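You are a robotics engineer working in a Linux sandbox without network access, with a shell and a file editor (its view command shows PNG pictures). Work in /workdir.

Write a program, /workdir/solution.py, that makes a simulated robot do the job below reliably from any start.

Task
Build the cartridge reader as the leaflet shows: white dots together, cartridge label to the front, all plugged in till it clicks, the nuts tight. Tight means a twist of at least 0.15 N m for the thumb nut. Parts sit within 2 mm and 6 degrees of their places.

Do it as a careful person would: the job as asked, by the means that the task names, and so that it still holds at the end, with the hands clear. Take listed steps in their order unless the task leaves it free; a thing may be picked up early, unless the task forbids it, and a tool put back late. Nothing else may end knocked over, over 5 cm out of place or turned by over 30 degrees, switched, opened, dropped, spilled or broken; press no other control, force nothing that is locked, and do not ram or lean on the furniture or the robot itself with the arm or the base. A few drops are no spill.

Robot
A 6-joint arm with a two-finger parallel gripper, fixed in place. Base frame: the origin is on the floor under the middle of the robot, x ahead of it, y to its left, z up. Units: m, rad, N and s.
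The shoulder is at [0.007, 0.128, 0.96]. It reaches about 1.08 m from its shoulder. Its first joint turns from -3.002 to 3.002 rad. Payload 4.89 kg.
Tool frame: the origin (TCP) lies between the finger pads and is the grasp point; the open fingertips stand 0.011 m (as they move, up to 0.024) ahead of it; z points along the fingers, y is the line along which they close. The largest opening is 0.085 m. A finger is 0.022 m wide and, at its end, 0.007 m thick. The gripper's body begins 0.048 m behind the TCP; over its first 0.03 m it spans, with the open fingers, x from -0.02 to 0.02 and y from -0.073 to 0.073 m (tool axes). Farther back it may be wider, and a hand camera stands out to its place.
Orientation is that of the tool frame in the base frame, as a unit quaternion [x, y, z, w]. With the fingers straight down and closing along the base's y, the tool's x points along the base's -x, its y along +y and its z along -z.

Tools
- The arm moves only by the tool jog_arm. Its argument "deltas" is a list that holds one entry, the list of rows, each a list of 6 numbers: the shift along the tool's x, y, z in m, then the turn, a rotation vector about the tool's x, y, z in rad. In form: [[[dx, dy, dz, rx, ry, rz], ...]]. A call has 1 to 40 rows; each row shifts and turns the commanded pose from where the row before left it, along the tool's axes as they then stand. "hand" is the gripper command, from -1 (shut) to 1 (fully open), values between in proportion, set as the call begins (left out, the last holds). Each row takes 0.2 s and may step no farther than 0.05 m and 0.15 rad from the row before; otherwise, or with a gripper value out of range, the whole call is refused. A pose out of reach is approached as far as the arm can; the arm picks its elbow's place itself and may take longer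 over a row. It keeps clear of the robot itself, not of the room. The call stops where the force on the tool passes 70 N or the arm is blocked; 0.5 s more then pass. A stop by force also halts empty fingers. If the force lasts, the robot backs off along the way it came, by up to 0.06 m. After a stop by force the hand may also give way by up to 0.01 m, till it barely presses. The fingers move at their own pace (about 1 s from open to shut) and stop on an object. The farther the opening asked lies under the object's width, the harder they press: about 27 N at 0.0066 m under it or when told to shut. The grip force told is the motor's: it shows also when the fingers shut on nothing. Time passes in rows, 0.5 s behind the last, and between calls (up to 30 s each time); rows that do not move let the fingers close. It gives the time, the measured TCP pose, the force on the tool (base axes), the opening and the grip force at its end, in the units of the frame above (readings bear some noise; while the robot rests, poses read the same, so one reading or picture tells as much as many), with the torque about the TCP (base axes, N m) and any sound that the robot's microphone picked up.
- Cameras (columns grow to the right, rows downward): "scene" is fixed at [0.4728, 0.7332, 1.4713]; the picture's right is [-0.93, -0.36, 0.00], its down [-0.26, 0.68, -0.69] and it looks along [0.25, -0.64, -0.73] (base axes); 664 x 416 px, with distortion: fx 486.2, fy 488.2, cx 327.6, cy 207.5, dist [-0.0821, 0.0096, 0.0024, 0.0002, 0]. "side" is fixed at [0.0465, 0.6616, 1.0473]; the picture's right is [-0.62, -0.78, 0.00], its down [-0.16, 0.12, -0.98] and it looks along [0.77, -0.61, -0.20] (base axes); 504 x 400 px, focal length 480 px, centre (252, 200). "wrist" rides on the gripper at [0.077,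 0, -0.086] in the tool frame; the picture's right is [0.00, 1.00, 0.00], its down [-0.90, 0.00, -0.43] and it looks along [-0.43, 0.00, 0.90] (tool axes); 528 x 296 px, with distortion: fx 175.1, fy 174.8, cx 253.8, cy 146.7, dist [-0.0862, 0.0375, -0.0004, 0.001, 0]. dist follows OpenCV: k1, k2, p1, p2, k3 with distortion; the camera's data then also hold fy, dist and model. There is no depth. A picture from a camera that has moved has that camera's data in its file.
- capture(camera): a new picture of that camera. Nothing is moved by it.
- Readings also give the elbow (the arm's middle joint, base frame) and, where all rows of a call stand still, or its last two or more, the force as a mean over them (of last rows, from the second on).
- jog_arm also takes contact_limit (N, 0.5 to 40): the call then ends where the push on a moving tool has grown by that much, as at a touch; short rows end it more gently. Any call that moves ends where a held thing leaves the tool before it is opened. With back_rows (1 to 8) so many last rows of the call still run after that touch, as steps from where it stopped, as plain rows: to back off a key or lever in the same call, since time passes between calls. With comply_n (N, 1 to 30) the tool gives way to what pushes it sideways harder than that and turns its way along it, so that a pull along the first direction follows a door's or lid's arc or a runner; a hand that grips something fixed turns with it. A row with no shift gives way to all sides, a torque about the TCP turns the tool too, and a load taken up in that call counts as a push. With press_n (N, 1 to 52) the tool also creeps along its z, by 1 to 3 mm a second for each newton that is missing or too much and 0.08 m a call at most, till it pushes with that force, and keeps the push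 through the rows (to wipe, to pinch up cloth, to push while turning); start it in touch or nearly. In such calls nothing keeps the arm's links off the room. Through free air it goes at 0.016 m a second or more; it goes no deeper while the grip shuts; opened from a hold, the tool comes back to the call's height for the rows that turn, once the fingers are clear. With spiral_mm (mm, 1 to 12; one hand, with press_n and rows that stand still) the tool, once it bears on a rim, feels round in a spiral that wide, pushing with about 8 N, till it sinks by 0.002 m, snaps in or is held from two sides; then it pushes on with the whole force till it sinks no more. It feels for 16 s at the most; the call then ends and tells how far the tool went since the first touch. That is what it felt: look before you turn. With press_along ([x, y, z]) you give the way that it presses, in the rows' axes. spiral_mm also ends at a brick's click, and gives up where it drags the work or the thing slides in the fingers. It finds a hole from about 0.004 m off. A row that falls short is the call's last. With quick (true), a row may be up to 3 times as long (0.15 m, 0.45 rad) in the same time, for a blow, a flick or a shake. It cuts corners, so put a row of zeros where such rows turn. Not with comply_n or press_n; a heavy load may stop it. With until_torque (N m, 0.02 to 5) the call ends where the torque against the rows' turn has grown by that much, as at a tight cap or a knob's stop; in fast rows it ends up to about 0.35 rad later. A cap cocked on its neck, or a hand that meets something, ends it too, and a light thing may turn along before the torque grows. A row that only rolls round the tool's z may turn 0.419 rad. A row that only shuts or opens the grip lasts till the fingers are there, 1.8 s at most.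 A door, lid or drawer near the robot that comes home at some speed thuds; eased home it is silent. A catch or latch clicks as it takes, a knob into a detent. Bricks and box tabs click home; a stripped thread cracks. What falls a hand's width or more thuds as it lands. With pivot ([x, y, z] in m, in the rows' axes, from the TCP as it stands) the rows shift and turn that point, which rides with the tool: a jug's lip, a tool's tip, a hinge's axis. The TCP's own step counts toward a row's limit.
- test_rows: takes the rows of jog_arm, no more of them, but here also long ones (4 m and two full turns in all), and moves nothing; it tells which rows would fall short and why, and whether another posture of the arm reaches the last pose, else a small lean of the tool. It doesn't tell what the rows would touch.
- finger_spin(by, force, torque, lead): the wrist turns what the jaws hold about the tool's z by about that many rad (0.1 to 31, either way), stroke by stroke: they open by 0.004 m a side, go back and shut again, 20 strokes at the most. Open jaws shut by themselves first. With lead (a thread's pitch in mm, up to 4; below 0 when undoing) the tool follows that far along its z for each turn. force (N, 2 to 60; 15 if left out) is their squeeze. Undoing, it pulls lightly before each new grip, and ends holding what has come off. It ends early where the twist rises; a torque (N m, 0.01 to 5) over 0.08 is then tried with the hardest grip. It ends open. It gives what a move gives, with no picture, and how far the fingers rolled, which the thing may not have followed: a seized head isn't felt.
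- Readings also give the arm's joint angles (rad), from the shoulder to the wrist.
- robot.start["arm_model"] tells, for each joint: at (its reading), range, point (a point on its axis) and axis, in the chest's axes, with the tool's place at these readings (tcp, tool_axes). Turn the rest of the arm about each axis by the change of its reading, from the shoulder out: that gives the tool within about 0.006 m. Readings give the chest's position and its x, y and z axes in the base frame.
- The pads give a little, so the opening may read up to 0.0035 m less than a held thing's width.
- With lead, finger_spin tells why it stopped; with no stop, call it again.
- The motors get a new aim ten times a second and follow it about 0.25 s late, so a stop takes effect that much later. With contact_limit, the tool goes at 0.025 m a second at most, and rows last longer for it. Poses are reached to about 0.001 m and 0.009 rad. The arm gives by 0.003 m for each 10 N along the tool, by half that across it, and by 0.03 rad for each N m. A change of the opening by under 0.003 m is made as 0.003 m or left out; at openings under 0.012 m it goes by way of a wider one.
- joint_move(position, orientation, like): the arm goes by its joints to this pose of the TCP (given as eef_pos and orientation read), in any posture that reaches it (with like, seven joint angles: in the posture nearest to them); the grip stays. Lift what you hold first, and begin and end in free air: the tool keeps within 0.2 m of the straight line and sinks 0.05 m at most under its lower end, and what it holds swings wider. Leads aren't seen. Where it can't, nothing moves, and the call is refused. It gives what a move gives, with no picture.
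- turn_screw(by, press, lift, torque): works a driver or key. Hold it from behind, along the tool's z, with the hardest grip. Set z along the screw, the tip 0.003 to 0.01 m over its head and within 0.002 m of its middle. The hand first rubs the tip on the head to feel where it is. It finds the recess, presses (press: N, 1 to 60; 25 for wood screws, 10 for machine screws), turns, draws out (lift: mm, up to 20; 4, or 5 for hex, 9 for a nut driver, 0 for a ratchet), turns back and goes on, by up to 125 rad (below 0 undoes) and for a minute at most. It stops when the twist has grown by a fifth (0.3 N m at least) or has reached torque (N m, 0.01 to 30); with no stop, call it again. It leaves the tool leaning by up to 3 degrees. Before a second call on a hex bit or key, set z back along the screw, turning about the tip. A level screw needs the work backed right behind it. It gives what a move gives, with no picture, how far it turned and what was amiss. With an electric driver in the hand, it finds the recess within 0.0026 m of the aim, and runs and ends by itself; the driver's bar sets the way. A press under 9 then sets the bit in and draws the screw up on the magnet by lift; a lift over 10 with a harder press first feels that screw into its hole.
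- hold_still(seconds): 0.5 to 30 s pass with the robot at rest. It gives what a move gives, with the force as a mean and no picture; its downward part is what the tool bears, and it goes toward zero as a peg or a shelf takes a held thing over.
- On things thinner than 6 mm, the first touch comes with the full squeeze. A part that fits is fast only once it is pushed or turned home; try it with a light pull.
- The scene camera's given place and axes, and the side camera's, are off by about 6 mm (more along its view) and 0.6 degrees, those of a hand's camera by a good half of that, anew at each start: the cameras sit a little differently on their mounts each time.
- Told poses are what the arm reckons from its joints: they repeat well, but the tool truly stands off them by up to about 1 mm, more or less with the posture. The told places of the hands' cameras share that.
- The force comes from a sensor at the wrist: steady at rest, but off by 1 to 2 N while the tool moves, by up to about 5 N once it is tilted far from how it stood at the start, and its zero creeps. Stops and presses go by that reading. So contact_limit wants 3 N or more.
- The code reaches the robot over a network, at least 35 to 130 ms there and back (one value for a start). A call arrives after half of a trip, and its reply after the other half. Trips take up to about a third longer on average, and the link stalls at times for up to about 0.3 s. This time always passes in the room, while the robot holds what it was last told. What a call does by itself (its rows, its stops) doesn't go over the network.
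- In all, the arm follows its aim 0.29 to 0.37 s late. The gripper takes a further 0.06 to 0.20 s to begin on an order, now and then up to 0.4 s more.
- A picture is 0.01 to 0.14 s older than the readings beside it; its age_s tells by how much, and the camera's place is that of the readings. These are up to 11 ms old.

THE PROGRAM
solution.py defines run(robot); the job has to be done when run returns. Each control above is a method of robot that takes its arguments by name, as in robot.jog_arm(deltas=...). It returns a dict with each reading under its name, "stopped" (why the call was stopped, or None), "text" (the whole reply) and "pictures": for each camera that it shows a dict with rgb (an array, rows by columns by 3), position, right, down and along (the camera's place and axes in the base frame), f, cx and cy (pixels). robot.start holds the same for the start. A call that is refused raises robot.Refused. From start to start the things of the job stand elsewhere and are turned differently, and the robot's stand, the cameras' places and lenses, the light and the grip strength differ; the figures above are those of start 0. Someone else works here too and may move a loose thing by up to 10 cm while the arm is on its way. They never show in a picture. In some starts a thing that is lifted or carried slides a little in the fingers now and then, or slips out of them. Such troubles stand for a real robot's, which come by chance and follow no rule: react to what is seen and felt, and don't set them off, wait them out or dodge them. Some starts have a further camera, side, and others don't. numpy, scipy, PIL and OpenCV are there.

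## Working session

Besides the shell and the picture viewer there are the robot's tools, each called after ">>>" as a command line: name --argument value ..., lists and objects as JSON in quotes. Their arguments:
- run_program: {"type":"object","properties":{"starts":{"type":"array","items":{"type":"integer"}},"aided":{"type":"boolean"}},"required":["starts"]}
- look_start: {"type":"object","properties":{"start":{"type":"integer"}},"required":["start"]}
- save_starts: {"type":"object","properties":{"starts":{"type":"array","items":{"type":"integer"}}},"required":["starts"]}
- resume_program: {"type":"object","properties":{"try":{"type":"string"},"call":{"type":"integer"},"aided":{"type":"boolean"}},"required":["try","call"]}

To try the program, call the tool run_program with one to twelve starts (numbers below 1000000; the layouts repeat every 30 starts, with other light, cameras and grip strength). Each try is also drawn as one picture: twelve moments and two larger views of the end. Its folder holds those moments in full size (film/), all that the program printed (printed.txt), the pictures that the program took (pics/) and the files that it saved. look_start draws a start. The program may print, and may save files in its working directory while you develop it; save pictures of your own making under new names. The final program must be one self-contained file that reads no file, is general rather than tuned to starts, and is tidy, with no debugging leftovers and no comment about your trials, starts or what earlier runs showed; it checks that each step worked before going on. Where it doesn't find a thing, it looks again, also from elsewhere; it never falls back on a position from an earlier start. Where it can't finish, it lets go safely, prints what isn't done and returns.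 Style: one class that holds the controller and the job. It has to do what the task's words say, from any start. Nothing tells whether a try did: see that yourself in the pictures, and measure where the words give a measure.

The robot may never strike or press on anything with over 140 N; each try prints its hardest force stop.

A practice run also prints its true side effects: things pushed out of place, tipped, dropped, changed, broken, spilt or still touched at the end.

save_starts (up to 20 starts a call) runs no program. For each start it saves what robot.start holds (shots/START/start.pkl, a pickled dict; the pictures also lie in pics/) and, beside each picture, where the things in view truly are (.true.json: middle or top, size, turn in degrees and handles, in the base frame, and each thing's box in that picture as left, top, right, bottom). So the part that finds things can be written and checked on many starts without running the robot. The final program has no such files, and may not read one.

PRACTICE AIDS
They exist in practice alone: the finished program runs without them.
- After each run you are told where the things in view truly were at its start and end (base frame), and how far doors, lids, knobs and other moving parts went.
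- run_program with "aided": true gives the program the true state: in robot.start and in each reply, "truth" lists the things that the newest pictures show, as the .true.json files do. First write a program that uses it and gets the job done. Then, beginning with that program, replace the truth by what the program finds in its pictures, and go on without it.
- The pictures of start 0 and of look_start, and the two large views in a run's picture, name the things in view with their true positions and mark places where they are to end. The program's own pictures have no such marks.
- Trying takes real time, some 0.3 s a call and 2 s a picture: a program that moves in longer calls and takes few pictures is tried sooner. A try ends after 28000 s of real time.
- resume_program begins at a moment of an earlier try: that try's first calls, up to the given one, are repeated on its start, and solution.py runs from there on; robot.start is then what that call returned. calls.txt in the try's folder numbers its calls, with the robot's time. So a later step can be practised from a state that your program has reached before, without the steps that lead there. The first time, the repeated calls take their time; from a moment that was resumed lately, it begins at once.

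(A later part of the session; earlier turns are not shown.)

```bash
cd /workdir && sed -n 420,810p job.py
```

```text
        pose = frame([*pose[:2, 3], self.relief(pose[:3, 3], 100)], yaw_of(pose))
        patches = patches_of(self.views, solids, pose)

        def best(starts, slack=(3, 3, 3, 15, 15, turn), model=solids):
            return min((fit(patches, model, start, slack) for start in starts), key=lambda result: result.misfit)

        if kind in PINS:
            return best([shifted(rest, -8 * rest[:3, 2] * [1, 1, 0]) for rest in self.rests(kind, pose)], (3, 3, .2, 0, 0, turn)).pose
        starts = [shifted(pose, UP * rise) for rise in ((0, 4, 8, 12) if pose[2, 3] > self.mat[2, 3] + 1 else (0,))]
        leaning = [pose @ frame(UP * 9, yaw, 25) @ frame(UP * -9) for yaw in range(0, 360, 90) if kind == 'spacer']
        free = best(starts + leaning)
        self.note('free', kind, free.pose)
        if kind in ROUND:
            lying = best([tipped(kind, carry(pose, UP * KINDS[kind].width / 2), yaw, 90) for yaw in range(0, 180, 45)])
            head = best(starts, model=HEADS.get(kind, solids))
            if lying.misfit < 1.1 * min(free.misfit, head.misfit):
                return lying.pose
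            if head.misfit < .88 * free.misfit:
                return frame(carry(head.pose, UP * solids[0][2]), 0, 180)
        uneven = np.ptp(self.relief(carry(pose, [(x, y, 0) for x, y in product(np.arange(-12, 13, 3), repeat=2)]))) > 1
        if tilt_of(free.pose) > (7 if uneven else 18):
            return free.pose
        top = UP * solids[-1][1]
        return best([frame(carry(free.pose, top) - top, yaw_of(free.pose))], (3, 3, 1, 0, 0, turn)).pose

    def spot(self, kind, seat):
        """The pose of a part that the latest views show at its seat or just over it, or None."""
        if kind in PLATES:
            return self.measure(kind, seat)
        if kind in PINS:
            poses = [read_dot(self.views, kind, shifted(seat, UP * rise), (5, 5, 5, 0, 0, 0)) for rise in (0, 4)]
            return next((pose for pose in poses if pose is not None), None)
        score, pose = max((pair for rise in (0, 5) for pair in search(self.views, kind, seat[:3, 3] + UP * rise, (8, 8), False)),
                          key=lambda pair: pair[0], default=(0, seat))
        self.note('score', kind, round(score, 2))
        if score < KINDS[kind].score * (.95 if kind == 'spacer' else .7):
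            return None
        solids = [MODELS[kind][0], (disc(4), 9.8, 45)] if kind == 'spacer' else MODELS[kind]
        start = frame(pose[:3, 3], yaw_of(seat))
        return fit(patches_of(self.views, solids, start), solids, start, (3, 3, 3, 0, 0, 0)).pose

    def inspect(self, kind, place):
        """Looks at the work and follows the base. Tells the part's pose if it is at its place or just over it."""
        self.look_around(self.base[:3, 3], 112)
        self.track_base(self.done)
        pose = self.spot(kind, self.base @ frame(place))
        if pose is None:
            return None
        if kind in ('spacer', *PLATES):
            self.track_base([*self.done, (kind, place)])
        off = step_between(self.base @ frame(place), pose)
        self.note('sits', kind, pose, off[[0, 1, 2, 5]].round(1))
        return pose if np.hypot(*off[:2]) < 2.5 and abs(off[5]) < 6 else None

    def note(self, *what):
        pass

    # Handling

    def choose_grip(self, kind, part):
        """The grip for which the fingers have most room: the part's pose, the tool's, and whether it is a square one."""
        width = width_of(kind, part)
        points, bare = room_map(self.views, frame(part[:3, 3]), 50, 'ground')
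        own = np.abs(carry(np.linalg.inv(part), points)[..., :2]) < np.abs(corners(MODELS[kind][0])[:, :2]).max(0) + 5
        clutter = points[(cv2.morphologyEx(bare, cv2.MORPH_CLOSE, np.ones((3, 3), np.uint8)) == 0) & ~own.all(-1)]
        options, tip = [], tip_ahead(width)
        for pose, square in grips(kind, part, yaw_of(self.mat)):
            for offset, lean in product((0, 4, -4, 8, -8), (0, 14, -14) if kind in PINS else (0,)):
                tool = within_reach(square @ frame((offset, 0, tip), 0, lean) @ frame(UP * -tip), tip)
                sweep = finger_sweep(tool, width, width + 10)
                rise = max(0, (self.relief(sweep) + 1.2 - sweep[:, 2]).max())
                if kind in PLATES:
                    rise = max(0, KINDS[kind].tips[2] - carry(np.linalg.inv(part), sweep)[:, 2].min())
                low = sweep[sweep[:, 2] < sweep[:, 2].min() + 10]
                gap = np.linalg.norm(low[:, None, :2] - clutter[:, :2], axis=-1).min(initial=6)
                bumped = sum(apart(tool, bump) < 3 and abs(wrap(2 * (yaw_of(tool) - yaw_of(bump)))) < 50 for bump in self.bumps)
                plain = np.allclose(tool, square) and rise < 1.5
                cost = 1.5 * rise + 2 * (not plain) + (abs(offset) + abs(lean)) / 10 - gap / 2 + 4 * bumped + abs(twist(tool)) / 100
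                options.append((cost, pose, shifted(tool, UP * rise), plain))
        return min(options, key=lambda option: option[0])[1:]

    def close_on(self, kind, part, goal):
        """Brings the open fingers to the goal and shuts them on the part."""
        width = width_of(kind, part)
        self.travel(nudged(goal, [0, 0, -max(self.base[2, 3] + 94 - goal[2, 3], 30), 0, 0, 0]), width + 10)
        self.lost = part[:3, 3]
        if self.feel(goal) > 3:
            self.bumps.append(goal)
            self.move(nudged(self.aim, [0, 0, -20, 0, 0, 0]))
            self.survey()
            raise Setback('the fingers met something')
        planned = np.linalg.inv(goal) @ part
        reached = step_between(planned, np.linalg.inv(self.tool) @ part)
        self.set_opening(0)
        self.note('gripped', kind, part, round(self.opening, 1), step_between(part @ grip_on(kind, 90), goal).round(0))
        self.held = SimpleNamespace(kind=kind, width=width, pose=nudged(planned, [0, *reached[1:3], 0, 0, 0]), seen=None)
        if abs(self.opening - width) > 3:
            self.bumps.append(goal)
            raise Setback('the grip missed it')
        self.home = part if self.home is None or kind not in PLATES else self.home
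        self.lost, self.headroom = None, 0

    def grasp(self, kind, part):
        """Takes hold of a part that has just been measured. Tells whether the grip is a square one."""
        part, goal, square = self.choose_grip(kind, part)
        self.close_on(kind, part, goal)
        if kind in PLATES or tilt_of(part) > 45:
            return square
        self.held.seen = self.see_hold()
        off = np.full(6, np.inf) if self.held.seen is None else step_between(self.held.pose, self.held.seen)
        self.note('first', kind, off[:2].round(1), square)
        return square and abs(off[0]) < .9 and abs(off[1]) < 2 and abs(self.opening - self.held.width) < 1.5

    def lift(self, height):
        """Raises the held part. A plug that takes the board along is pushed down again."""
        start, board = self.tool, self.base @ frame(UP * 21.5)
        plugged = KINDS[self.held.kind].push and any(
            apart(start @ self.held.pose, self.base @ frame(place)) < 8 for kind, place in STEPS if kind == self.held.kind)
        before = self.look() if plugged else None
        self.move(shifted(start, UP * height), 8)
        if plugged and came_along(before, self.look(), board):
            self.feel(start)
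            self.push_home()
            raise Setback('it is jammed in its socket')

    def see_hold(self):
        """The held part's pose in the tool's frame, as the hand camera sees it, or None."""
        kind, view = self.held.kind, self.look()
        pose = view.tool @ self.held.pose
        if kind in PLATES:
            pose = read_rim([view], kind, pose, np.array([.5, 3, 3, 3, 2 if kind == 'board' else .5, .5]), 8)
            marks = board_marks(view, pose, 3) if kind == 'board' and pose is not None else []
            if marks:
                pose = adjust(marks, pose, np.array([.3, 1, .5, 1, .5, .5]))[0]
        elif kind in PINS:
            pose = read_dot([view], kind, pose, (5, 5, 0, 0, 0, 0))
        else:
            pose = fit(patches_of([view], MODELS[kind], pose), MODELS[kind], pose, (0, 2, 0, 0, 0, 0)).pose
        return None if pose is None else np.linalg.inv(view.tool) @ pose

    def free_spot(self, near, front_only):
        """A place on the mat with room around it."""
        points, bare = room_map(self.views, frame([*near[:2], self.mat[2, 3]]), 180, 'mat')
        bare[np.abs(self.relief(points) - self.mat[2, 3]) > 1] = 0
        room = cv2.distanceTransform(np.pad(bare, 1), cv2.DIST_L2, 5)[1:-1, 1:-1] * 2
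        worth = np.minimum(room, 36) - np.linalg.norm(points - near, axis=-1) / 25
        if front_only:
            worth -= np.maximum(carry(np.linalg.inv(self.mat), points)[..., 0] + 125, 0) / 2
        return points[np.unravel_index(worth.argmax(), worth.shape)]

    def put_down(self, goal):
        self.travel(shifted(goal, UP * 12))
        self.feel(shifted(goal, UP * -.5), 4)
        self.note('set down', self.held.kind, goal @ self.held.pose)
        self.lost = carry(goal @ self.held.pose, waist(self.held.kind))
        self.let_go()

    def put_back(self):
        self.put_down(self.home @ np.linalg.inv(self.held.pose))

    def put_at(self, spot, tool):
        """Puts the held part down on a spot, with the hand turned like tool."""
        kind, part = self.held.kind, tool @ self.held.pose
        lowest = np.r_[body(kind, part), finger_sweep(tool, self.opening, self.opening)][:, 2].min()
        self.put_down(shifted(tool, spot - [*carry(part, waist(kind))[:2], lowest]))

    def relocate(self):
        """Stands the held part on a free, flat place on the mat."""
        held, spot = self.held.pose, self.free_spot(self.tool[:3, 3], False)
        if self.held.kind in ROUND:
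            lean = np.degrees(np.arctan2(held[0, 2], -held[2, 2]))
            self.put_at(spot, hand_pose(spot, swing(spot), np.clip(lean, -15, 15)))
        else:
            self.put_at(spot, frame(spot, yaw_of(self.aim @ held)) @ np.linalg.inv(held))

    def stand_up(self):
        """Turns the held part from its side or head upright, a quarter at a time, where the hand has room to lean."""
        kind, tilt = self.held.kind, 90 * round(tilt_of(self.home) / 90)
        near = carry(self.mat, [-125, 200, 0])
        self.travel(hand_pose(near + [70, 0, 140], swing(near)))
        self.views = [self.look()]
        spot = self.free_spot(near, True)
        heading = swing(spot) + (150 if swing(spot) > 0 else -150)
        self.put_at(spot, tipped(kind, spot, heading, tilt) @ np.linalg.inv(self.held.pose))
        for tilt in range(tilt, 0, -90):
            part = tipped(kind, spot, heading, tilt)
            part = shifted(part, UP * (spot[2] - body(kind, part)[:, 2].min()))
            width, turn = width_of(kind, part), 90 if kind not in ROUND else 80 if tilt > 90 else 70
            aside = 4 * (kind in ROUND and tilt == 90)
            goal = hand_pose(carry(part, waist(kind)), heading, 60 - turn) @ frame((aside, 0, 3 - tip_ahead(width)))
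            self.close_on(kind, part, shifted(goal, UP * max(spot[2] + 1 - finger_sweep(goal, width, width)[:, 2].min(), 0)))
            self.lift(30)
            self.put_at(spot, hand_pose(spot, heading, 60))

    def fetch(self, kind):
        """Takes a part of that kind so that it sits square in the fingers."""
        for tries in range(6):
            rough = self.locate(kind)
            self.standing.pop(kind, None)
            part = self.measure(kind, rough)
            if part is None:
                self.lost, self.headroom = rough[:3, 3], min(self.headroom + 25, 130)
                continue
            self.note('found', kind, part)
            if kind != 'cartridge':
                self.standing.update(('cartridge', pose) for pose in self.sightings(self.views, 'cartridge', part[:3, 3], (90, 90))[:1])
            square = self.grasp(kind, part)
            self.lift(15)
            flat = all(tilt_of(pose) < 1 for pose in [part] + (self.rests(kind, part) if kind in PINS else []))
            if kind not in PLATES and tilt_of(part) > 45:
                self.stand_up()
            elif kind in BULKY or (square or tries > 2) and flat and part[2, 3] < self.mat[2, 3] + 3:
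                return
            else:
                self.relocate()
        raise Setback("it couldn't be taken squarely")

    def seated(self, seat):
        """The tool's pose with the held part in its seat."""
        if self.held.kind in ROUND:
            seat = frame(seat[:3, 3], yaw_of(self.aim @ self.held.pose) - twist(self.aim) * (apart(self.aim, seat) > 10))
        return seat @ np.linalg.inv(self.held.pose)

    def bring(self, seat):
        """Holds the part just over its seat's mouth and looks how it sits in the fingers."""
        kind, goal = self.held.kind, self.seated(seat)
        if kind in PLATES and apart(self.aim, goal) > 20:
            level = frame(self.base[:3, 3] + UP * 75, yaw_of(self.aim @ self.held.pose)) @ np.linalg.inv(self.held.pose)
            self.travel(shifted(level, (self.base - level)[:3, 3] * [1, 1, 0]))
        self.travel(shifted(goal, UP * (KINDS[kind].depth + 9)))
        seen = self.see_hold()
        self.note('slide', kind, seen is not None and step_between(self.held.pose, seen).round(1))
        if kind in PLATES:
            self.held.pose, slid = self.held.pose if seen is None else seen, seen is None
        else:
            before = [pose for pose in (self.held.pose, self.held.seen) if pose is not None]
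            slid = seen is not None and all(np.abs(step_between(pose, seen)).max() > KINDS[kind].play for pose in before)
        if slid and self.slides < 3:
            self.slides += 1
            self.put_back()
            raise Setback('it sits askew in the fingers')

    def height_over(self, goal):
        return self.tool[2, 3] - goal[2, 3]

    def slide_on(self, goal):
        """Lowers the held part over its stud or studs. Tells whether it is down, or for a nut, down to the thread."""
        kind = self.held.kind
        down = 6.5 if kind == 'nut' else 3
        for force in (8, 11, 14, 17):
            self.feel(shifted(goal, UP * -1), 4)
            self.note('touch', kind, self.height_over(goal))
            if self.height_over(goal) > down:
                self.press(force)
                self.note('plain', kind, step_between(goal, self.tool).round(1))
            if self.height_over(goal) > KINDS[kind].depth - 3.5:
                self.press(8, spiral_mm=4 if kind in ROUND else 3)
                self.note('spiral', kind, step_between(goal, self.tool).round(1))
            if self.height_over(goal) <= down:
                return True
            if self.height_over(goal) > KINDS[kind].depth - 3.5 and force > 8:
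                break
            goal = shifted(self.tool, UP * -self.height_over(goal))
        return False

    def plug_in(self, goal):
        """Tries the held part around its seat with light pushes and pushes it home. Tells whether it went in."""
        kind = KINDS[self.held.kind]
        hover = kind.depth + 4
        for across, along in PROBES:
            aim = goal @ frame((along, across, 0))
            self.settle(shifted(aim, UP * hover))
            self.feel(aim, 4)
            touch = self.height_over(goal)
            self.note('touch', self.held.kind, step_between(goal, self.tool).round(1))
            self.press(13)
            self.note('pressed', self.held.kind, step_between(goal, self.tool).round(1))
            if self.clicked() or self.height_over(goal) < max(kind.bite, min(touch, kind.bite + 4) - 2.4):
                self.push_home()
                return True
            hover = self.height_over(goal) + 4
            self.move(shifted(self.tool, UP * 4))
        return False

    def clicked(self):
        return self.told.rfind('snap') > self.told.rfind('pop')

    def push_home(self):
        """Pushes the held plug till it clicks. Tells whether it did."""
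        for more in (0, 6, 10):
            if not self.clicked():
                self.press(KINDS[self.held.kind].push + more)
        return self.clicked()

    def insert(self, seat):
        """Puts the held part into its seat, or back where it came from unless it hangs on the studs."""
        kind = KINDS[self.held.kind]
        self.bring(seat)
        goal = self.seated(seat)
        self.settle(shifted(goal, UP * (kind.depth + 4)))
        if not (self.plug_in if kind.push else self.slide_on)(goal):
            if kind.push or self.height_over(goal) > kind.depth - 7:
                self.lift(max(kind.depth + 9 - self.height_over(goal), 10))
                self.put_back()
            raise Setback("it wouldn't go into its place")

    def reseat(self, kind, part, seat):
        """Takes hold of a part that rests over its seat and brings it home, or else takes a plug away again."""
        self.grasp(kind, part)
        if not KINDS[kind].push:
            self.slide_on(self.seated(seat))
        elif not self.push_home():
            self.lift(KINDS[kind].depth + 9)
            self.relocate()

    def tighten(self):
        self.held = None
        for _ in range(6):
            if 'rose to the torque' not in self.told:
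                self.call('finger_spin', by=31, lead=.8, torque=.22)
        self.move(shifted(self.aim, UP * 35), 12)

    # The job

    def install(self, kind, place):
        """Puts a part of that kind in its place, makes it fast and checks it."""
        resting, self.lost, self.home, self.bumps, self.slides = None, None, None, [], 0
        for _ in range(10):
            self.told = ''
            try:
                if resting is None:
                    self.fetch(kind)
                    self.insert(self.base @ frame(place))
                else:
                    self.reseat(kind, resting, self.base @ frame(place))
                if kind == 'nut':
                    self.tighten()
            except Setback as setback:
                print(f'Another try at the {kind}: {setback}.')
            self.let_go()
            resting = self.inspect(kind, place)
            if self.accept(kind, np.inf if resting is None else self.standing_off(kind, place, resting)):
                self.done.append((kind, place))
                self.note('done', kind, self.base @ frame(place))
                return
            if self.lost is None:
                self.lost = carry(self.base, place)
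        raise Unfinished(f"the {kind} couldn't be put in its place")

    def standing_off(self, kind, place, pose):
        """How far a part stands over its seat."""
        return abs(pose[2, 3] - self.base[2, 3] - place[2]) + max(tilt_of(pose) - .5, 0) * 2 * (kind in PLATES)

    def accept(self, kind, height):
        """Whether a part is home, by what was heard and felt and by its height over its seat."""
        if KINDS[kind].push:
            return self.clicked()
        if kind == 'nut':
            return 'rose to the torque' in self.told and height < 2.5
        return height < 2

    def prepare(self):
        self.find_base()
        self.survey()
        self.calibrate()
        self.measure_base()
        self.list_standing()

    def withdraw(self):
        """Puts back what is still held, and clears the work."""
        with suppress(Setback, self.robot.Refused):
            if self.held:
                self.put_back()
        self.held = None
        self.move(shifted(self.aim, UP * 80))

    def build(self):
        try:
            self.prepare()
            for kind, place in STEPS:
                self.install(kind, place)
        except (Unfinished, self.robot.Refused) as trouble:
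            print(f'Stopped: {trouble}. Not in place:', ', '.join(kind for kind, _ in STEPS[len(self.done):]))
        self.withdraw()


def run(robot):
    Builder(robot).build()
```

```bash
cd /workdir && cat dev.py; cat sh.sh sum.sh mk.sh pv.py t23.py
```

```text
import builtins, pickle, time as _time, traceback
_out = open('out.txt', 'w')
def print(*a): builtins.print(*a, file=_out, flush=True)
NAMES = dict(spacer='spacer', board='board', chip='chip', display='display', controller='controller', cover='cover', nut='nut', knob='knob', cartridge='cartridge')
HALF = dict(spacer=5, board=26.6, chip=4, display=6, controller=6.3, cover=17, nut=6, knob=7.5, cartridge=29)
PLAIN = ('mean force', 'time', 'eef_pos', 'orientation', 'ft_force', 'wrist_torque', 'width', 'grip_force', 'joint angles', 'elbow', 'chest position', 'chest axes', "joints allow a turn about the tool's z of")
class Dev(Builder):
    truth = None; calls = 0; shots = 0
    def call(self, control, **a):
        self.calls += 1
        try: return super().call(control, **a)
        finally:
            r = self.reply
            x = [t[:70] for t in r['text'].split('\n') if t.split(':')[0] not in PLAIN]
            if x or 'press_n' in a: print('    %.0f #%d' % (r['time'], self.calls), control[:6], {k: v for k, v in a.items() if k not in ('deltas', 'press_along', 'like', 'position', 'orientation')}, self.tool[:3, 3].round(1), r['ft_force'], r['wrist_torque'], 'w%.1f' % self.opening, x)
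    def look(self):
        self.calls += 1
        o = self.robot.capture(camera='wrist'); p = o['pictures']['wrist']; self.truth = o.get('truth')
        self.gaps.append(np.array(p['position']) * 1000 - (self.tool @ MOUNT)[:3, 3]); gap = np.mean(self.gaps, 0)
        with open('log.pkl', 'ab') as f:
            pickle.dump(dict(p, gap=gap, mat=self.mat, rgb=cv2.imencode('.png', p['rgb'])[1], tool=self.tool, opening=self.opening, eye=self.eye.copy(), gains=self.gains, truth=self.truth, call=self.calls, time=self.reply['time'], held=self.held and (self.held.kind, self.held.pose), base=self.base, done=list(self.done)), f)
        self.shots += 1
        return make_view(p, gap, self.opening, self.eye, self.gains)
    def note(self, tag, kind, *what):
        text = []
        for w in what:
            if isinstance(w, np.ndarray) and w.shape == (4, 4):
                m = carry(w, [-40 * (kind == 'cover'), 0, HALF[kind]])
                text.append('%s yaw %.1f tilt %.1f' % (m.round(1), yaw_of(w), tilt_of(w)))
                T = [t for t in self.truth or [] if NAMES[kind] in t['name']]
                if T:
                    t = min(T, key=lambda t: np.linalg.norm(np.array(t['centre']) * 1000 - m))
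                    text.append('| err %s yaw %.0f true tilt %s' % ((m - np.array(t['centre']) * 1000).round(1), 0 if kind in ROUND else wrap(yaw_of(w) - t['yaw'] - 90), t['tilt']))
            else: text.append(np.round(w, 1) if isinstance(w, float) else w)
        print('%.0f p%d' % (self.reply['time'], self.shots - 1), tag, kind, *text)
    def survey(self):
        print('%.0f p%d survey' % (self.reply['time'], self.shots)); super().survey()
    def accept(self, kind, height):
        ok = super().accept(kind, height) or SKIP_SPIN and kind == 'nut' and height < 7
        T = [t for t in self.truth or [] if NAMES[kind] in t['name']]
        if not ok:
            print('   NOT ACCEPTED', round(height, 1), [(carry(np.linalg.inv(self.base), np.array(t['centre']) * 1000).round(0), t['yaw'], t['tilt']) for t in T])
        return ok
    def bring(self, seat):
        kind = self.held.kind
        if not hasattr(self, 'faults'):
            self.rng = np.random.default_rng(int(self.mat[0, 3] * 1000)); self.faults = FAULTS(self.rng) if FAULTS else []
        if kind in self.faults:
            self.faults.remove(kind); share = self.rng.uniform(.1, 1)
            goal = self.seated(seat); mid = shifted(self.aim, (goal - self.aim)[:3, 3] * share * [1, 1, 0])
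            mid[2, 3] = self.base[2, 3] + 70 + max(24, self.held.pose[2, 3])
            self.travel(mid)
            held, self.held = self.held, None
            self.move(shifted(mid, (goal - mid)[:3, 3] * [.5, .5, 0]), opening=self.opening + 6)
            self.held = held; self.headroom = 80 * (kind in BULKY); self.adrift = True; self.lost = (self.tool @ held.pose)[:3, 3]
            print('%.0f p%d INJECTED' % (self.reply['time'], self.shots), kind, round(share, 2))
            raise Setback('injected drop')
        return super().bring(seat)
    def install(self, kind, place):
        try: super().install(kind, place)
        except Unfinished as t:
            if not FAULTS or kind not in ('nut', 'knob'): raise
            print('Not finished (going on):', t); self.done.append((kind, place))
    def tighten(self):
        if not SKIP_SPIN: return super().tighten()
    def build(self):
        np.set_printoptions(suppress=True, linewidth=200)
        first = 0
        if RESUME:
            import glob
            states = [pickle.load(open(f, 'rb')) for f in glob.glob('/workdir/runs/%s*/state%d.pkl' % RESUME)]
            state = min(states, key=lambda s: apart(s['aim'], self.tool)); first = RESUME[1]; del states
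            self.__dict__.update(state); self.calls = state['calls']; self.overview = [make_view(*a[:3], self.eye, self.gains) for a in self.overview]
        try:
            for k, step in enumerate([self.prepare] + [lambda a=a: self.install(*a) for a in STEPS]):
                if k < first: continue
                if k > LAST:
                    if EXTRA: globals()[EXTRA](self)
                    break
                state = {a: b for a, b in self.__dict__.items() if a not in ('robot', 'views', 'reply', 'overview')}
                state['overview'] = [(dict(rgb=np.uint8(np.round(v.rgb / self.gains)), right=v.told[:3, 0], down=v.told[:3, 1], along=v.told[:3, 2], position=v.told[:3, 3] / 1000, f=v.focal[0], fy=v.focal[1], cx=v.centre[0], cy=v.centre[1], dist=v.dist), 0, v.opening) for v in self.overview]
                pickle.dump(state, open('state%d.pkl' % k, 'wb'))
                print('== step', k, 'after call', self.calls, 'time %.0f cpu %.0f' % (self.reply['time'], _time.process_time()))
                step()
                if k == 0: print('eye', self.eye.round(2), 'base', self.base[:3, 3].round(1), 'yaw %.2f' % yaw_of(self.base), list(self.standing))
            print('FINISHED')
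        except Unfinished as trouble: print(f'Not finished: {trouble}.')
        except Exception: print(traceback.format_exc())
        self.held = None
        self.move(shifted(self.aim, UP * 80))
def run(robot): Dev(robot).build()


def tumble(b, kind, quarters, looks=True):
    """Fault injection: lays an upright part over by quarter turns in the workshop, and photographs each state."""
    b.lost, b.bumps = None, []
    b.fetch(kind)
    near = carry(b.mat, [-125, 200, 0])
    b.travel(hand_pose(near + [70, 0, 140], swing(near))); b.views = [b.look()]
    spot = b.free_spot(near, True); heading = swing(spot) + (150 if swing(spot) > 0 else -150)
    print('spot', carry(np.linalg.inv(b.mat), spot).round(), heading)
    b.put_at(spot, tipped(kind, spot, heading, 0) @ np.linalg.inv(b.held.pose) if kind not in ROUND else hand_pose(spot, heading))
    for q in range(quarters):
        part = tipped(kind, spot, heading, -90 * q)
        part = shifted(part, UP * (spot[2] - body(kind, part)[:, 2].min()))
        if kind == 'cartridge':
            b.move(shifted(b.aim, UP * 30)); b.travel(hand_pose(spot + UP * 110, heading), 0)
            b.move(hand_pose(spot + UP * 75 + frame(yaw=heading)[:3, 0] * -25, heading))
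            b.move(hand_pose(spot + UP * 75 + frame(yaw=heading)[:3, 0] * 5, heading), 5)
        else:
            width = KINDS[kind].width
            goal = hand_pose(carry(part, waist(kind)), heading, -25) @ frame((0, 0, 3 - tip_ahead(width)))
            b.close_on(kind, part, shifted(goal, UP * max(spot[2] + 1 - finger_sweep(goal, width, width)[:, 2].min(), 0)))
            b.lift(30); b.put_at(spot, hand_pose(spot, heading, 62))
        b.look_around(spot)
        print('STATE p%d' % (b.shots - 1), kind, [(t['centre'], t['yaw'], t['tilt']) for t in b.truth or [] if kind in t['name'] and np.hypot(*(np.array(t['centre'][:2]) * 1000 - spot[:2])) < 70])
    part = tipped(kind, spot, heading, -90 * quarters)
    if kind == 'cartridge':
        t = [t for t in b.truth if t['name'] == 'game cartridge'][0]
        part = tipped(kind, np.array(t['centre']) * 1000 + frame(yaw=heading)[:3, 0] * 2.7, heading, -90)
    return shifted(part, UP * (spot[2] - body(kind, part)[:, 2].min()))


def mechanics(b):
    for kind, quarters in (('nut', 2), ('knob', 2), ('cartridge', 1)):
        try:
            part = tumble(b, kind, quarters)
            b.grasp(kind, part); b.lift(15); b.stand_up()
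            spot = b.lost
            b.look_around(spot)
            print('AFTER p%d' % (b.shots - 1), kind, [(t['centre'], t['yaw'], t['tilt']) for t in b.truth or [] if kind in t['name'] and np.hypot(*(np.array(t['centre'][:2]) * 1000 - spot[:2])) < 70])
        except Setback as s:
            print('SETBACK', s); b.let_go()


def drops(b):
    """Fault injection: lets a plate go somewhere over the base, and photographs it."""
    rng = np.random.default_rng(int(b.base[0, 3] * 1000))
    kind = 'cover' if rng.random() < .5 else 'board'
    if kind == 'cover':
        b.install(*STEPS[4])
    b.lost, b.bumps = None, []
    b.fetch(kind)
    side = np.sign(b.aim[1, 3] - b.base[1, 3])
    b.travel(frame(b.base[:3, 3] + UP * (75 + b.held.pose[2, 3]) + [rng.uniform(-20, 20), side * rng.uniform(0, 110), 0]) @ shifted(b.aim, -b.aim[:3, 3]))
    if rng.random() < .4:
        b.move(b.aim @ frame(yaw=rng.uniform(-50, 50)))
    b.lost = (b.tool @ b.held.pose)[:3, 3]
    b.held = None; b.headroom = 80
    b.set_opening(30)
    b.call('hold_still', seconds=1)
    b.move(shifted(b.aim, UP * 40))
    b.look_around(b.base[:3, 3], 112)
    b.look_around(b.lost)
    print('STATE p%d' % (b.shots - 1), kind, b.lost.round(), [(t['centre'], t['yaw'], t['tilt']) for t in b.truth or [] if kind in t['name']])
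    t = [t for t in b.truth or [] if kind in t['name']][0]
    b.look_around(np.array(t['centre']) * 1000)
#!/bin/bash
# compact log view: sh.sh run start [from] [to]
sed -e "s/stopped in row [0-9]*: the force on the tool changed by as much as was aske/TOUCH/; s/stopped in row [0-9]*: it sank and bears again, or is held from two sides; /SANK/; s/the tool went since the first touch/went/; s/jog_ar //; s/'contact_limit'/lim/; s/'press_n'/P/; s/'spiral_mm'/sp/; s/  */ /g" runs/$1_start$2/out.txt | cut -c1-230 | sed -n "${3:-1},${4:-\$}p"
#!/bin/bash
for d in $(ls -d runs/$1_start* | sort -t t -k3 -n); do echo "== ${d#*start}: down $(grep -c 'set down' $d/out.txt) surv $(grep -c survey $d/out.txt) spir $(grep -c ' spiral ' $d/out.txt) $(grep -E 'Another try|NOT ACC|FINISHED|Not fin|Traceback|pop' $d/out.txt | sed -E 's/Another try at the //; s/ *NOT ACCEPTED ([^ ]*).*/NA \1/; s/.*pop.*/POP/' | cut -c1-60 | tr '\n' '|')"; done
#!/bin/bash
# ./mk.sh            -> final program;  ./mk.sh "LAST=6;SKIP_SPIN=1;RESUME=('019_start1',3)" -> dev build
cd /workdir; cat head.py job.py > main.py
if [ -z "$1" ]; then cp main.py solution.py; else (cat main.py dev.py; echo "LAST=99;LENIENT=0;SKIP_SPIN=0;RESUME=None;EXTRA=None;FAULTS=None;$1") > solution.py; fi
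python -c "import ast;ast.parse(open('solution.py').read())"
import pickle,sys,cv2,numpy as np
from mon import montage
from main import *
def load(run,s):
    L=[]
    with open(f'runs/{run}_start{s}/log.pkl','rb') as f:
        while True:
            try: L.append(pickle.load(f))
            except EOFError: break
    if int(run)<=21:
        d=np.mean([np.array(p['position'])*1000-carry(p['tool'],[76.8,0,-86]) for p in L],0)
        for p in L: p['position']=np.array(p['position'])-d/1000
        for p in L:
            if p['base'] is not None: p['base']=shifted(p['base'],-d)
    return L
def view(p,eye=None):
    return make_view(dict(p,rgb=cv2.imdecode(p['rgb'],1)),p.get('gap',0),p['opening'],p['eye'] if eye is None else eye,p['gains'])
def bgr(a): return np.clip(a[...,::-1],0,255).astype(np.uint8)
def crop(p,at=None,r=60,k=3):
    v=view(p); c=project(v,carry(v.tool,[0,0,24]) if at is None else at)
    return cv2.resize(cv2.getRectSubPix(bgr(v.rgb),(2*r,2*r),tuple(map(float,c))),None,fx=k,fy=k,interpolation=cv2.INTER_CUBIC)[::-1,::-1].copy()
def label(im,t): cv2.putText(im,str(t),(4,16),0,.55,(0,255,255),2); return im
if __name__=='__main__':
    L=load(sys.argv[1],sys.argv[2]); r=int(sys.argv[3]); idx=[int(a) for a in sys.argv[4:]]
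    ims=[label(crop(L[i],r=r,k=360/2/r) if r else bgr(view(L[i]).rgb)[::-1,::-1].copy(),i) for i in idx]
    montage(ims,'v/a.png',4 if r else 3,1)
from pv import *
import sys
np.set_printoptions(suppress=True,precision=1,linewidth=200)
def builder(L,i,n=4):
    b=Builder.__new__(Builder); b.base=L[i]['base']; b.mat=L[i]['mat']; b.done=L[i]['done']; b.standing={}
    b.views=[view(p) for p in L[i-n+1:i+1]]; return b
def show(x): return [(p[:3,3].round(0),round(yaw_of(p))) for p in x]
if __name__=='__main__':
  for s,idx in ((3,(100,104,108)),(8,(83,87,91))):
    L=load('023',s)
    for i in idx:
        b=builder(L,i); at=L[i]['tool'][:3,3]
        print(s,i,at,'strays',show(b.strays('chip')),'sight',show(b.sightings(b.views,'chip',at,(120,120))),[round(sc,2) for sc,p in search(b.views,'chip',np.r_[b.base[:2,3],b.base[2,3]+21.5],(75,95),False)])
  L=load('023',7); b=builder(L,30); ov=[view(p,L[30]['eye']) for p in L[2:8]]
  print([(round(sc,2),p[:3,3].round(),yaw_of(p),[round(tube_contrast(ov,p@frame(yaw=t))) for t in(0,180)]) for sc,p in search(ov,'cover',b.base[:3,3],(220,460))])
  L=load('023',6)
  for i0 in (2,166,172,189):
    b=builder(L,170); ov=[view(p,L[30]['eye']) for p in L[i0:i0+6]]
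    print([(round(sc,2),p[:2,3].round()) for sc,p in search(ov,'nut',b.base[:3,3],(220,460))])
  print([(t['centre']) for t in L[177]['truth']+L[176]['truth']+L[174]['truth'] if 'nut' in t['name']])
```

```bash
cd /workdir && tail -1 solution.py; for s in 45 47 53; do echo "=== $s"; ./sh.sh 033 $s | grep -n -B6 -A4 -m1 "grip missed"; done
```

```text
LAST=99;LENIENT=0;SKIP_SPIN=0;RESUME=None;EXTRA=None;FAULTS=None;SKIP_SPIN=1;FAULTS=lambda r:[str(r.choice(['board','cover'])),'knob','cartridge','nut',str(r.choice(['spacer','chip','display','controller']))]
=== 45
3-57 p19 track base [ 0. -0.13 -0.06] 0.1
4-eye [-3.03 -0.87 -6.39 -0.14 0.09 -0.42 -0.48 -1.01 0.09] base [685.4 86.3 744. ] yaw 0.07 ['cover', 'cartridge']
5-== step 1 after call 40 time 57 cpu 9
6-68 p23 free spacer [611.6 -20.7 749.1] yaw 0.8 tilt 1.4 | err [0.6 0.3 0.1] yaw 0 true tilt 0
7-68 p23 found spacer [611.5 -20.6 749.1] yaw 0.8 tilt 0.0 | err [0.5 0.4 0.1] yaw 0 true tilt 0
8-79 p23 gripped spacer [611.5 -20.6 749.1] yaw -89.9 tilt 0.0 | err [0.5 0.4 0.1] yaw 0 true tilt 0 0.0 [ 0. 0. 0. 0. -0. -0.]
9:Another try at the spacer: the grip missed it.
10-94 p27 track base [ 0.01 -0.04 -0.02] 0.1
11-94 p27 score spacer 0.4
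12- NOT ACCEPTED inf [(array([-127., -109., 5.]), 15.0, 0), (array([-154., -157., 5.]), 42.0, 0), (array([-142., 25., 5.]), -148.0, 0), (array([-99., 57., 5.]), -158.0, 0)]
13-110 p35 free spacer [559.4 -23. 749.3] yaw 89.1 tilt 3.7 | err [ 0.4 -0. 0.3] yaw 0 true tilt 0
=== 47
15-106 p29 sits spacer [886.6 211.2 758.6] yaw 0.0 tilt 0.0 | err [-0.4 0.2 -0.4] yaw 0 true tilt 0 [-0.1 0.1 0.2 -0. ]
16-106 p29 done spacer [886.7 211.1 758.4] yaw 0.1 tilt 0.0 | err [-0.3 0.1 -0.6] yaw 0 true tilt 0
17-== step 2 after call 74 time 106 cpu 12
18-114 p33 free spacer [697.8 81.1 748.3] yaw 89.4 tilt 1.8 | err [-0.2 0.1 -0.7] yaw 0 true tilt 0
19-114 p33 found spacer [697.8 81.2 748.4] yaw 89.4 tilt 0.0 | err [-0.2 0.2 -0.6] yaw 0 true tilt 0
20-126 p33 gripped spacer [697.8 81.2 748.4] yaw -90.0 tilt 0.0 | err [-0.2 0.2 -0.6] yaw 0 true tilt 0 0.0 [ 0. 0. 0. 0. 0. -0.]
21:Another try at the spacer: the grip missed it.
22-141 p37 track base [-0.07 -0.06 -0.04] 0.2
23-141 p37 score spacer 0.4
24- NOT ACCEPTED inf [(array([-130., 0., 6.]), -61.0, 0), (array([-141., -133., 6.]), -6.0, 0), (array([-107., 115., 6.]), 25.0, 0), (array([52., 75., 16.]), -152.0, 0)]
25-156 p45 free spacer [704.4 136.1 748.3] yaw 179.9 tilt 1.8 | err [-0.6 0.1 -0.7] yaw 0 true tilt 0
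=== 53
15-104 p29 sits spacer [787. 211. 758.9] yaw -0.1 tilt 0.0 | err [-0. 0. -0.1] yaw 0 true tilt 0 [-0. 0. -0. -0.]
16-104 p29 done spacer [787. 211. 759.] yaw -0.1 tilt 0.0 | err [-0. 0. -0.] yaw 0 true tilt 0
17-== step 2 after call 73 time 104 cpu 12
18-112 p33 free spacer [604.9 158.9 748.5] yaw -89.6 tilt 0.7 | err [-0.1 -0.1 -0.5] yaw 0 true tilt 0
19-112 p33 found spacer [604.9 159. 748.5] yaw -89.6 tilt 0.0 | err [-0.1 -0. -0.5] yaw 0 true tilt 0
20-124 p33 gripped spacer [604.9 159. 748.5] yaw -90.1 tilt 0.0 | err [-0.1 -0. -0.5] yaw 0 true tilt 0 0.0 [ 0. 0. -0. 0. 0. -0.]
21:Another try at the spacer: the grip missed it.
22-139 p37 track base [-0.05 -0.12 -0.01] 0.2
23-139 p37 score spacer 0.4
24- NOT ACCEPTED inf [(array([-132., -59., 5.]), 80.0, 0), (array([52., 75., 15.]), 108.0, 0), (array([-171., 53., 2.]), -97.0, 90), (array([-149., 100., 5.]), 40.0, 0)]
25-153 p45 free spacer [564.2 188.9 744.3] yaw -91.4 tilt 10.4 | err [ 0.2 -0.1 -1.7] yaw 0 true tilt 90
```

```bash
cd /workdir && for s in 38 42; do echo "=== $s"; ./sh.sh 033 $s | grep -n -B5 -A3 -m2 "grip missed"; done
```

```text
=== 38
89-448 p102 sits board [735.3 185.7 783.4] yaw -0.3 tilt 0.1 | err [ 0.3 -0.3 -0.6] yaw -0 true tilt 0 [-0. 0. -0.1 0. ]
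90-448 p102 done board [735.3 185.7 783.4] yaw -0.3 tilt 0.0 | err [ 0.3 -0.3 -0.6] yaw -0 true tilt 0
91-== step 6 after call 333 time 448 cpu 30
92-456 p106 found chip [620.5 165.7 749.1] yaw -162.4 tilt 18.2 | err [ 0.5 -0.3 0.1] yaw 1 true tilt 7
93-470 p106 gripped chip [620.5 165.7 749.1] yaw -162.4 tilt 18.2 | err [ 0.5 -0.3 0.1] yaw 1 true tilt 7 0.0 [ 0. 1. -2. 0. 0. -0.]
94:Another try at the chip: the grip missed it.
95-484 p110 track base board [ 0.03 0.02 -0.03] 0.0
96- NOT ACCEPTED inf [(array([-24., 167., 4.]), 97.0, 0), (array([-109., -18., 5.]), 111.0, 9)]
97-491 p114 found chip [626.3 167.7 749.4] yaw -159.3 tilt 18.2 | err [ 0.3 -0.3 0.4] yaw -0 true tilt 9
98-502 p114 gripped chip [626.3 167.7 749.4] yaw -159.3 tilt 18.2 | err [ 0.3 -0.3 0.4] yaw -0 true tilt 9 0.0 [ 0. -1. -2. -0. -0. -0.]
99:Another try at the chip: the grip missed it.
100-515 p118 track base board [ 0.08 -0.13 0.01] 0.2
101- NOT ACCEPTED inf [(array([-25., 167., 4.]), 97.0, 0), (array([-115., -20., 5.]), 114.0, 8)]
102-522 p122 found chip [620.2 165.6 748.9] yaw -155.7 tilt 8.4 | err [ 0.2 -0.4 -0.1] yaw 0 true tilt 8
=== 42
86-444 p94 track base [-0.6 0.75 0.53] 1.0
87-444 p94 track base board [ 0.58 -0.16 -0.22] -1.3
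88-444 p94 sits board [684.9 36.9 782.5] yaw 0.2 tilt 1.3 | err [ -4.1 -91.1 -15.5] yaw 8 true tilt 27 [-0.3 -0.2 -1.3 -0. ]
89- NOT ACCEPTED 3.0 [(array([ 4., 91., 54.]), -98.0, 27)]
90-453 p94 gripped board [684.9 36.9 782.5] yaw 0.2 tilt 1.3 | err [ -4.1 -91.1 -15.5] yaw 8 true tilt 27 0.0 [ 0. 0. 0. 0. 0. 180.]
91:Another try at the board: the grip missed it.
92-467 p98 track base [-0.89 0.61 0.48] 1.8
93- NOT ACCEPTED inf [(array([ 3., 77., 55.]), -104.0, 26)]
94-483 p106 found board [688.2 114.1 799.6] yaw -14.1 tilt 26.5 | err [0.2 0.1 0.6] yaw -0 true tilt 26
--
141-667 p141 sits display [656.2 26.9 773.9] yaw -0.1 tilt 0.0 | err [ 0.2 0.9 -0.1] yaw -0 true tilt 0 [-0.1 0.1 0.2 -0. ]
142-667 p141 done display [656.3 26.8 773.8] yaw -0.1 tilt 0.0 | err [ 0.3 0.8 -0.2] yaw -0 true tilt 0
143-== step 9 after call 475 time 667 cpu 34
144-676 p145 found controller [567.2 329.5 750.3] yaw -101.3 tilt 0.0 | err [ 0.2 0.5 -0.7] yaw -0 true tilt 0
145-688 p145 gripped controller [567.2 329.5 750.3] yaw -101.3 tilt 0.0 | err [ 0.2 0.5 -0.7] yaw -0 true tilt 0 0.0 [ 0. 0. 0. -0. 0. -0.]
146:Another try at the controller: the grip missed it.
147-703 p149 track base board [-0.15 -0.02 0.02] -0.1
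148- NOT ACCEPTED inf [(array([-106., 196., 7.]), -161.0, 0)]
149-720 p157 found controller [580.4 233.4 750.4] yaw -71.3 tilt 0.0 | err [ 0.4 0.4 -0.6] yaw -0 true tilt 0
```

```bash
cd /workdir && ls runs | sed 's/_start.*//' | uniq -c | tail -16; ls runs/033_start55; grep -l "slipped" runs/0[23]*/out.txt | while read f; do echo "== $f $(tail -1 $f | cut -c1-60)"; grep -B3 -A4 "slipped" $f | grep -E "slipped|NOT ACC|left the|gripped" | cut -c1-220; done
```

```text
     12 018
      2 019
      8 020
     12 021
      2 022
     12 023
     12 024
      1 025
      1 026
      1 027
     12 028
      1 029
      1 030
      1 031
     12 032
     12 033
calls.txt
film
film.png
log.pkl
out.txt
pics
printed.txt
solution.py
state0.pkl
state1.pkl
state2.pkl
state3.pkl
state4.pkl
state5.pkl
state6.pkl
state7.pkl
state8.pkl
== runs/020_start14/out.txt Not finished: the board wasn't found.
    391 #197 jog_ar {} [871.  134.3 791.6] [0.9, -0.4, 1.4] w0.0 ['stopped in row 3: the held thing left the tool; the commanded pose is ']
The board has to be fetched again: it slipped out of the fingers.
== runs/020_start17/out.txt Not finished: the spacer wasn't found.
The spacer has to be fetched again: it slipped out of the fingers.
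236 p62 gripped spacer [694.8   3.3 748.9] yaw -101.8 tilt 0.0 | err [ 0.8  0.3 -0.1] yaw 0 true tilt 0
== runs/020_start23/out.txt Not finished: the board wasn't found.
    401 #217 jog_ar {} [870.9 211.5 792.6] [0.8, -0.1, 1.6] w0.0 ['stopped in row 3: the held thing left the tool; the commanded pose is ']
The board has to be fetched again: it slipped out of the fingers.
== runs/020_start7/out.txt Not finished: the board wasn't found.
    282 #189 jog_ar {} [725.6 135.9 830. ] [-0.8, 0.2, 0.6] w0.0 ['stopped in row 2: the held thing left the tool; the commanded pose is ']
The board has to be fetched again: it slipped out of the fingers.
== runs/021_start8/out.txt Not finished: the controller couldn't be put in its place.
526 p136 gripped controller [566.  420.1 749. ] yaw -71.2 tilt 10.1 | err [-1.   0.1 -0. ] yaw -0 true tilt 8 True 18.2 [ 0. -0.  0. -0. -0.  0.]
    530 #393 jog_ar {} [608.1 392.1 842.2] [-0.2, 0.2, 0.3] w0.0 ['stopped in row 3: the held thing left the tool; the commanded pose is ']
Another try at the controller: it slipped out of the fingers.
   NOT ACCEPTED fast False [(array([-128.,  197.,    8.]), -150.0, 0)]
== runs/023_start2/out.txt Not finished: the board couldn't be put in its place.
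310 p74 gripped board [761.5 261.6 767.3] yaw -88.7 tilt 3.7 | err [-0.5 -0.4 -0.7] yaw 0 true tilt 4 True 15.8 [ 0.  0.  0. -0. -0.  0.]
    313 #214 jog_ar {} [762.2 221.8 848.9] [0.1, 0.9, -0.4] [-0.11, 0.02, -0.01] w0.0 ['stopped in row 4: the held thing left the tool; the commanded pose is ']
Another try at the board: it slipped out of the fingers.
   NOT ACCEPTED -2.3 [(array([ 74., 209.,  24.]), 180.0, 4)]
== runs/023_start9/out.txt FINISHED
445 p119 gripped chip [778.6 262.6 748.1] yaw -87.1 tilt 0.0 | err [-0.4  0.6  0.1] yaw -0 true tilt 0 True 15.8 [ 0.  0.  0. -0.  0. -0.]
    450 #325 jog_ar {} [816.6 182.5 842. ] [0.4, 0.9, 0.4] [-0.09, 0.07, 0.0] w0.0 ['stopped in row 7: the held thing left the tool; the commanded pose is ']
Another try at the chip: it slipped out of the fingers.
   NOT ACCEPTED inf [(array([-26., 120.,   4.]), -135.0, 0), (array([-169.,   38.,    2.]), 99.0, 15)]
== runs/024_start12/out.txt FINISHED
854 p193 gripped nut [ 675.2 -111.4  749.9] yaw 8.3 tilt 9.1 | err [ 0.2  0.6 -0.1] yaw 0 true tilt 0 True 20.0 [-3.  0.  2. -0.  9. -0.]
    860 #641 jog_ar {} [ 707.  -112.7  840.6] [-0.1, -0.9, 0.5] [0.12, -0.05, -0.03] w0.0 ['stopped in row 13: the held thing left the tool; the commanded pose is']
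Another try at the nut: it slipped out of the fingers.
   NOT ACCEPTED inf [(array([ -51., -141.,    6.]), -90.0, 0), (array([  10., -147.,    6.]), -41.0, 0), (array([52., 74., 57.]), 148.0, 0), (array([-111., -196.,    6.]), -90.0, 0)]
889 p203 gripped nut [ 696.4 -108.5  750.2] yaw 7.5 tilt 9.4 | err [0.4 1.5 0.2] yaw 0 true tilt 0 True 21.2 [-3.  0.  2. -0.  9.  0.]
    892 #669 jog_ar {} [ 696.2 -108.4  840.2] [0.6, -0.4, 0.1] [0.06, 0.05, -0.01] w0.0 ['stopped in row 3: the held thing left the tool; the commanded pose is ']
Another try at the nut: it slipped out of the fingers.
   NOT ACCEPTED inf [(array([ -51., -141.,    6.]), -90.0, 0), (array([   7., -147.,    6.]), -70.0, 0), (array([52., 74., 57.]), 148.0, 0), (array([-111., -196.,    6.]), -90.0, 0)]
== runs/024_start17/out.txt     363 #261 jog_ar {} [859.7 388.4 969.4] [-0.5, -0.1, 0.0]
Another try at the board: it slipped out of the fingers.
   NOT ACCEPTED inf [(array([18., -5., 58.]), -93.0, 13)]
== runs/024_start18/out.txt FINISHED
864 p181 gripped nut [ 736.  -159.8  749.5] yaw -134.9 tilt 0.0 | err [ 0.  -0.8 -0.5] yaw 0 true tilt 0 True 20.8 [ 0.  0.  0. -0.  0.  0.]
    869 #628 jog_ar {} [839.4 109.8 840.7] [0.9, -0.1, -0.3] [0.03, 0.12, -0.02] w0.0 ['stopped in row 8: the held thing left the tool; the commanded pose is ']
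Another try at the nut: it slipped out of the fingers.
   NOT ACCEPTED inf [(array([ -37., -149.,    6.]), 44.0, 0), (array([47., 59., 53.]), -86.0, 0), (array([-112., -138.,    6.]), -90.0, 0), (array([-101., -207.,    6.]), -31.0, 0)]
== runs/024_start4/out.txt FINISHED
824 p190 gripped nut [ 675.6 -108.6  749.8] yaw -105.4 tilt 0.0 | err [ 0.6  0.4 -0.2] yaw 0 true tilt 0 True 19.9 [ 0. -0.  0.  0. -0.  0.]
    827 #600 jog_ar {} [ 674.6 -108.7  841.9] [0.3, 0.0, -0.5] [0.01, 0.03, -0.02] w0.0 ['stopped in row 3: the held thing left the tool; the commanded pose is ']
Another try at the nut: it slipped out of the fingers.
   NOT ACCEPTED inf [(array([ 52., -75.,  57.]), -86.0, 0), (array([51., 75., 57.]), -65.0, 0), (array([-53.,  75.,  57.]), 113.0, 0), (array([-132., -165.,    6.]), 104.0, 180)]
== runs/028_start17/out.txt FINISHED
765 p161 gripped nut [710.  -52.7 749.6] yaw -104.9 tilt 0.0 | err [ 0.   0.3 -0.4] yaw 0 true tilt 0 True 19.5 [ 0. -0.  0.  0.  0.  0.]
    769 #544 jog_ar {} [785.   62.  840.4] [-0.3, -0.5, 0.3] [0.06, -0.08, 0.02] w0.0 ['stopped in row 5: the held thing left the tool; the commanded pose is ']
Another try at the nut: it slipped out of the fingers.
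   NOT ACCEPTED inf [(array([ 51., -75.,  57.]), -78.0, 0), (array([-52.,  75.,  57.]), -60.0, 0), (array([52., 75., 57.]), -84.0, 0), (array([ -77., -114.,    6.]), 52.0, 0)]
== runs/028_start18/out.txt Not finished: the board wasn't found.
285 p68 gripped board [876.  327.  768.4] yaw -98.2 tilt 7.5 | err [-0.  -1.  -0.6] yaw -0 true tilt 7 True 16.9 [ 0.  0.  0.  0. -0. -0.]
    290 #205 jog_ar {} [784.4  35.5 852.6] [0.2, 1.3, 0.2] [-0.18, 0.04, -0.01] w0.0 ['stopped in row 7: the held thing left the tool; the commanded pose is ']
Another try at the board: it slipped out of the fingers.
   NOT ACCEPTED inf [(array([ 31., 116.,  54.]), 179.0, 37)]
== runs/033_start42/out.txt Not finished: the cartridge couldn't be put in its place.
220 p52 gripped spacer [535.2 183.9 749.2] yaw -90.1 tilt 0.0 | err [0.2 0.9 0.2] yaw 0 true tilt 0 12.0 [-0.  0.  0.  0. -0.  0.]
    225 #155 jog_ar {} [737.6 -38.2 839.5] [-0.3, 0.6, -0.1] [-0.11, -0.01, -0.01] w0.0 ['stopped in row 8: the held thing left the tool; the commanded pose is ']
Another try at the spacer: it slipped out of the fingers.
   NOT ACCEPTED inf [(array([-52.,  74.,  15.]), 155.0, 0), (array([  31., -101.,    6.]), -29.0, 90), (array([-93., 100.,   5.]), -74.0, 0), (array([51., 74., 15.]), -61.0, 0)]
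972 p213 gripped nut [ 575.8 -158.5  750.1] yaw -120.1 tilt 0.0 | err [0.8 0.5 0.1] yaw 0 true tilt 0 20.0 [ 0.  0.  0. -0.  0.  0.]
    973 #701 jog_ar {} [ 577.7 -157.2  786.3] [0.2, 0.9, -0.4] [-0.13, 0.03, -0.01] w0.0 ['stopped in row 3: the held thing left the tool; the commanded pose is ']
Another try at the nut: it slipped out of the fingers.
   NOT ACCEPTED inf [(array([51., 74., 57.]), -93.0, 0), (array([-53.,  75.,  57.]), -72.0, 0), (array([-27., -30.,  53.]), -106.0, 0), (array([-108., -195.,    6.]), -102.0, 0)]
== runs/033_start55/out.txt Not finished: the display couldn't be put in its place.
603 p130 gripped display [494.4 327.8 749.5] yaw -166.0 tilt 0.0 | err [ 0.4 -0.2 -0.5] yaw 0 true tilt 0 26.6 [  0.   0.   0.   0.   0. 180.]
    611 #442 jog_ar {} [606.1  26.4 842.6] [1.1, 0.2, 0.5] [-0.06, 0.18, 0.01] w0.0 ['stopped in row 26: the held thing left the tool; the commanded pose is']
Another try at the display: it slipped out of the fingers.
   NOT ACCEPTED inf [(array([-24.,  19.,  30.]), 101.0, 10)]
640 p139 gripped display [618.6  20.7 773.7] yaw 12.3 tilt 17.1 | err [  6.6 -34.3  -0.3] yaw -179 true tilt 10 0.0 [ -0.   3.  -9.   0.   0. 180.]
== runs/033_start56/out.txt Not finished: the controller wasn't found.
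257 p63 gripped board [849.6 300.8 769.9] yaw 0.1 tilt 0.2 | err [-0.4 -0.2 -1.1] yaw 0 true tilt 0 16.1 [ 0.  0.  0. -0. -0.  0.]
    260 #186 jog_ar {} [889.4 301.2 847.8] [0.0, 0.1, 0.1] [-0.01, -0.01, -0.01] w0.0 ['stopped in row 3: the held thing left the tool; the commanded pose is ']
Another try at the board: it slipped out of the fingers.
   NOT ACCEPTED inf [(array([ 85., 221.,  27.]), -89.0, 0)]
293 p71 gripped board [868.  306.2 770.2] yaw 1.5 tilt 0.2 | err [-1.  -0.8 -0.8] yaw 1 true tilt 0 16.1 [ 4.  0. -0.  0. -0. -0.]
464 p105 gripped display [741.5 363.9 749.2] yaw 69.9 tilt 0.0 | err [-0.5 -0.1 -0.8] yaw -0 true tilt 0 26.8 [  0.   0.   0.   0.   0. 180.]
    469 #345 jog_ar {} [754.2  74.4 844.8] [0.2, -0.1, 0.4] [0.0, 0.04, 0.0] w0.0 ['stopped in row 10: the held thing left the tool; the commanded pose is']
Another try at the display: it slipped out of the fingers.
   NOT ACCEPTED inf [(array([-118.,  -22.,    6.]), -72.0, 0)]
508 p118 gripped display [666.4  62.8 749.2] yaw 18.2 tilt 4.5 | err [-0.6 -0.2 -0.8] yaw 0 true tilt 0 26.8 [  0.  -0.  -0.   0.  -0. 180.]
```

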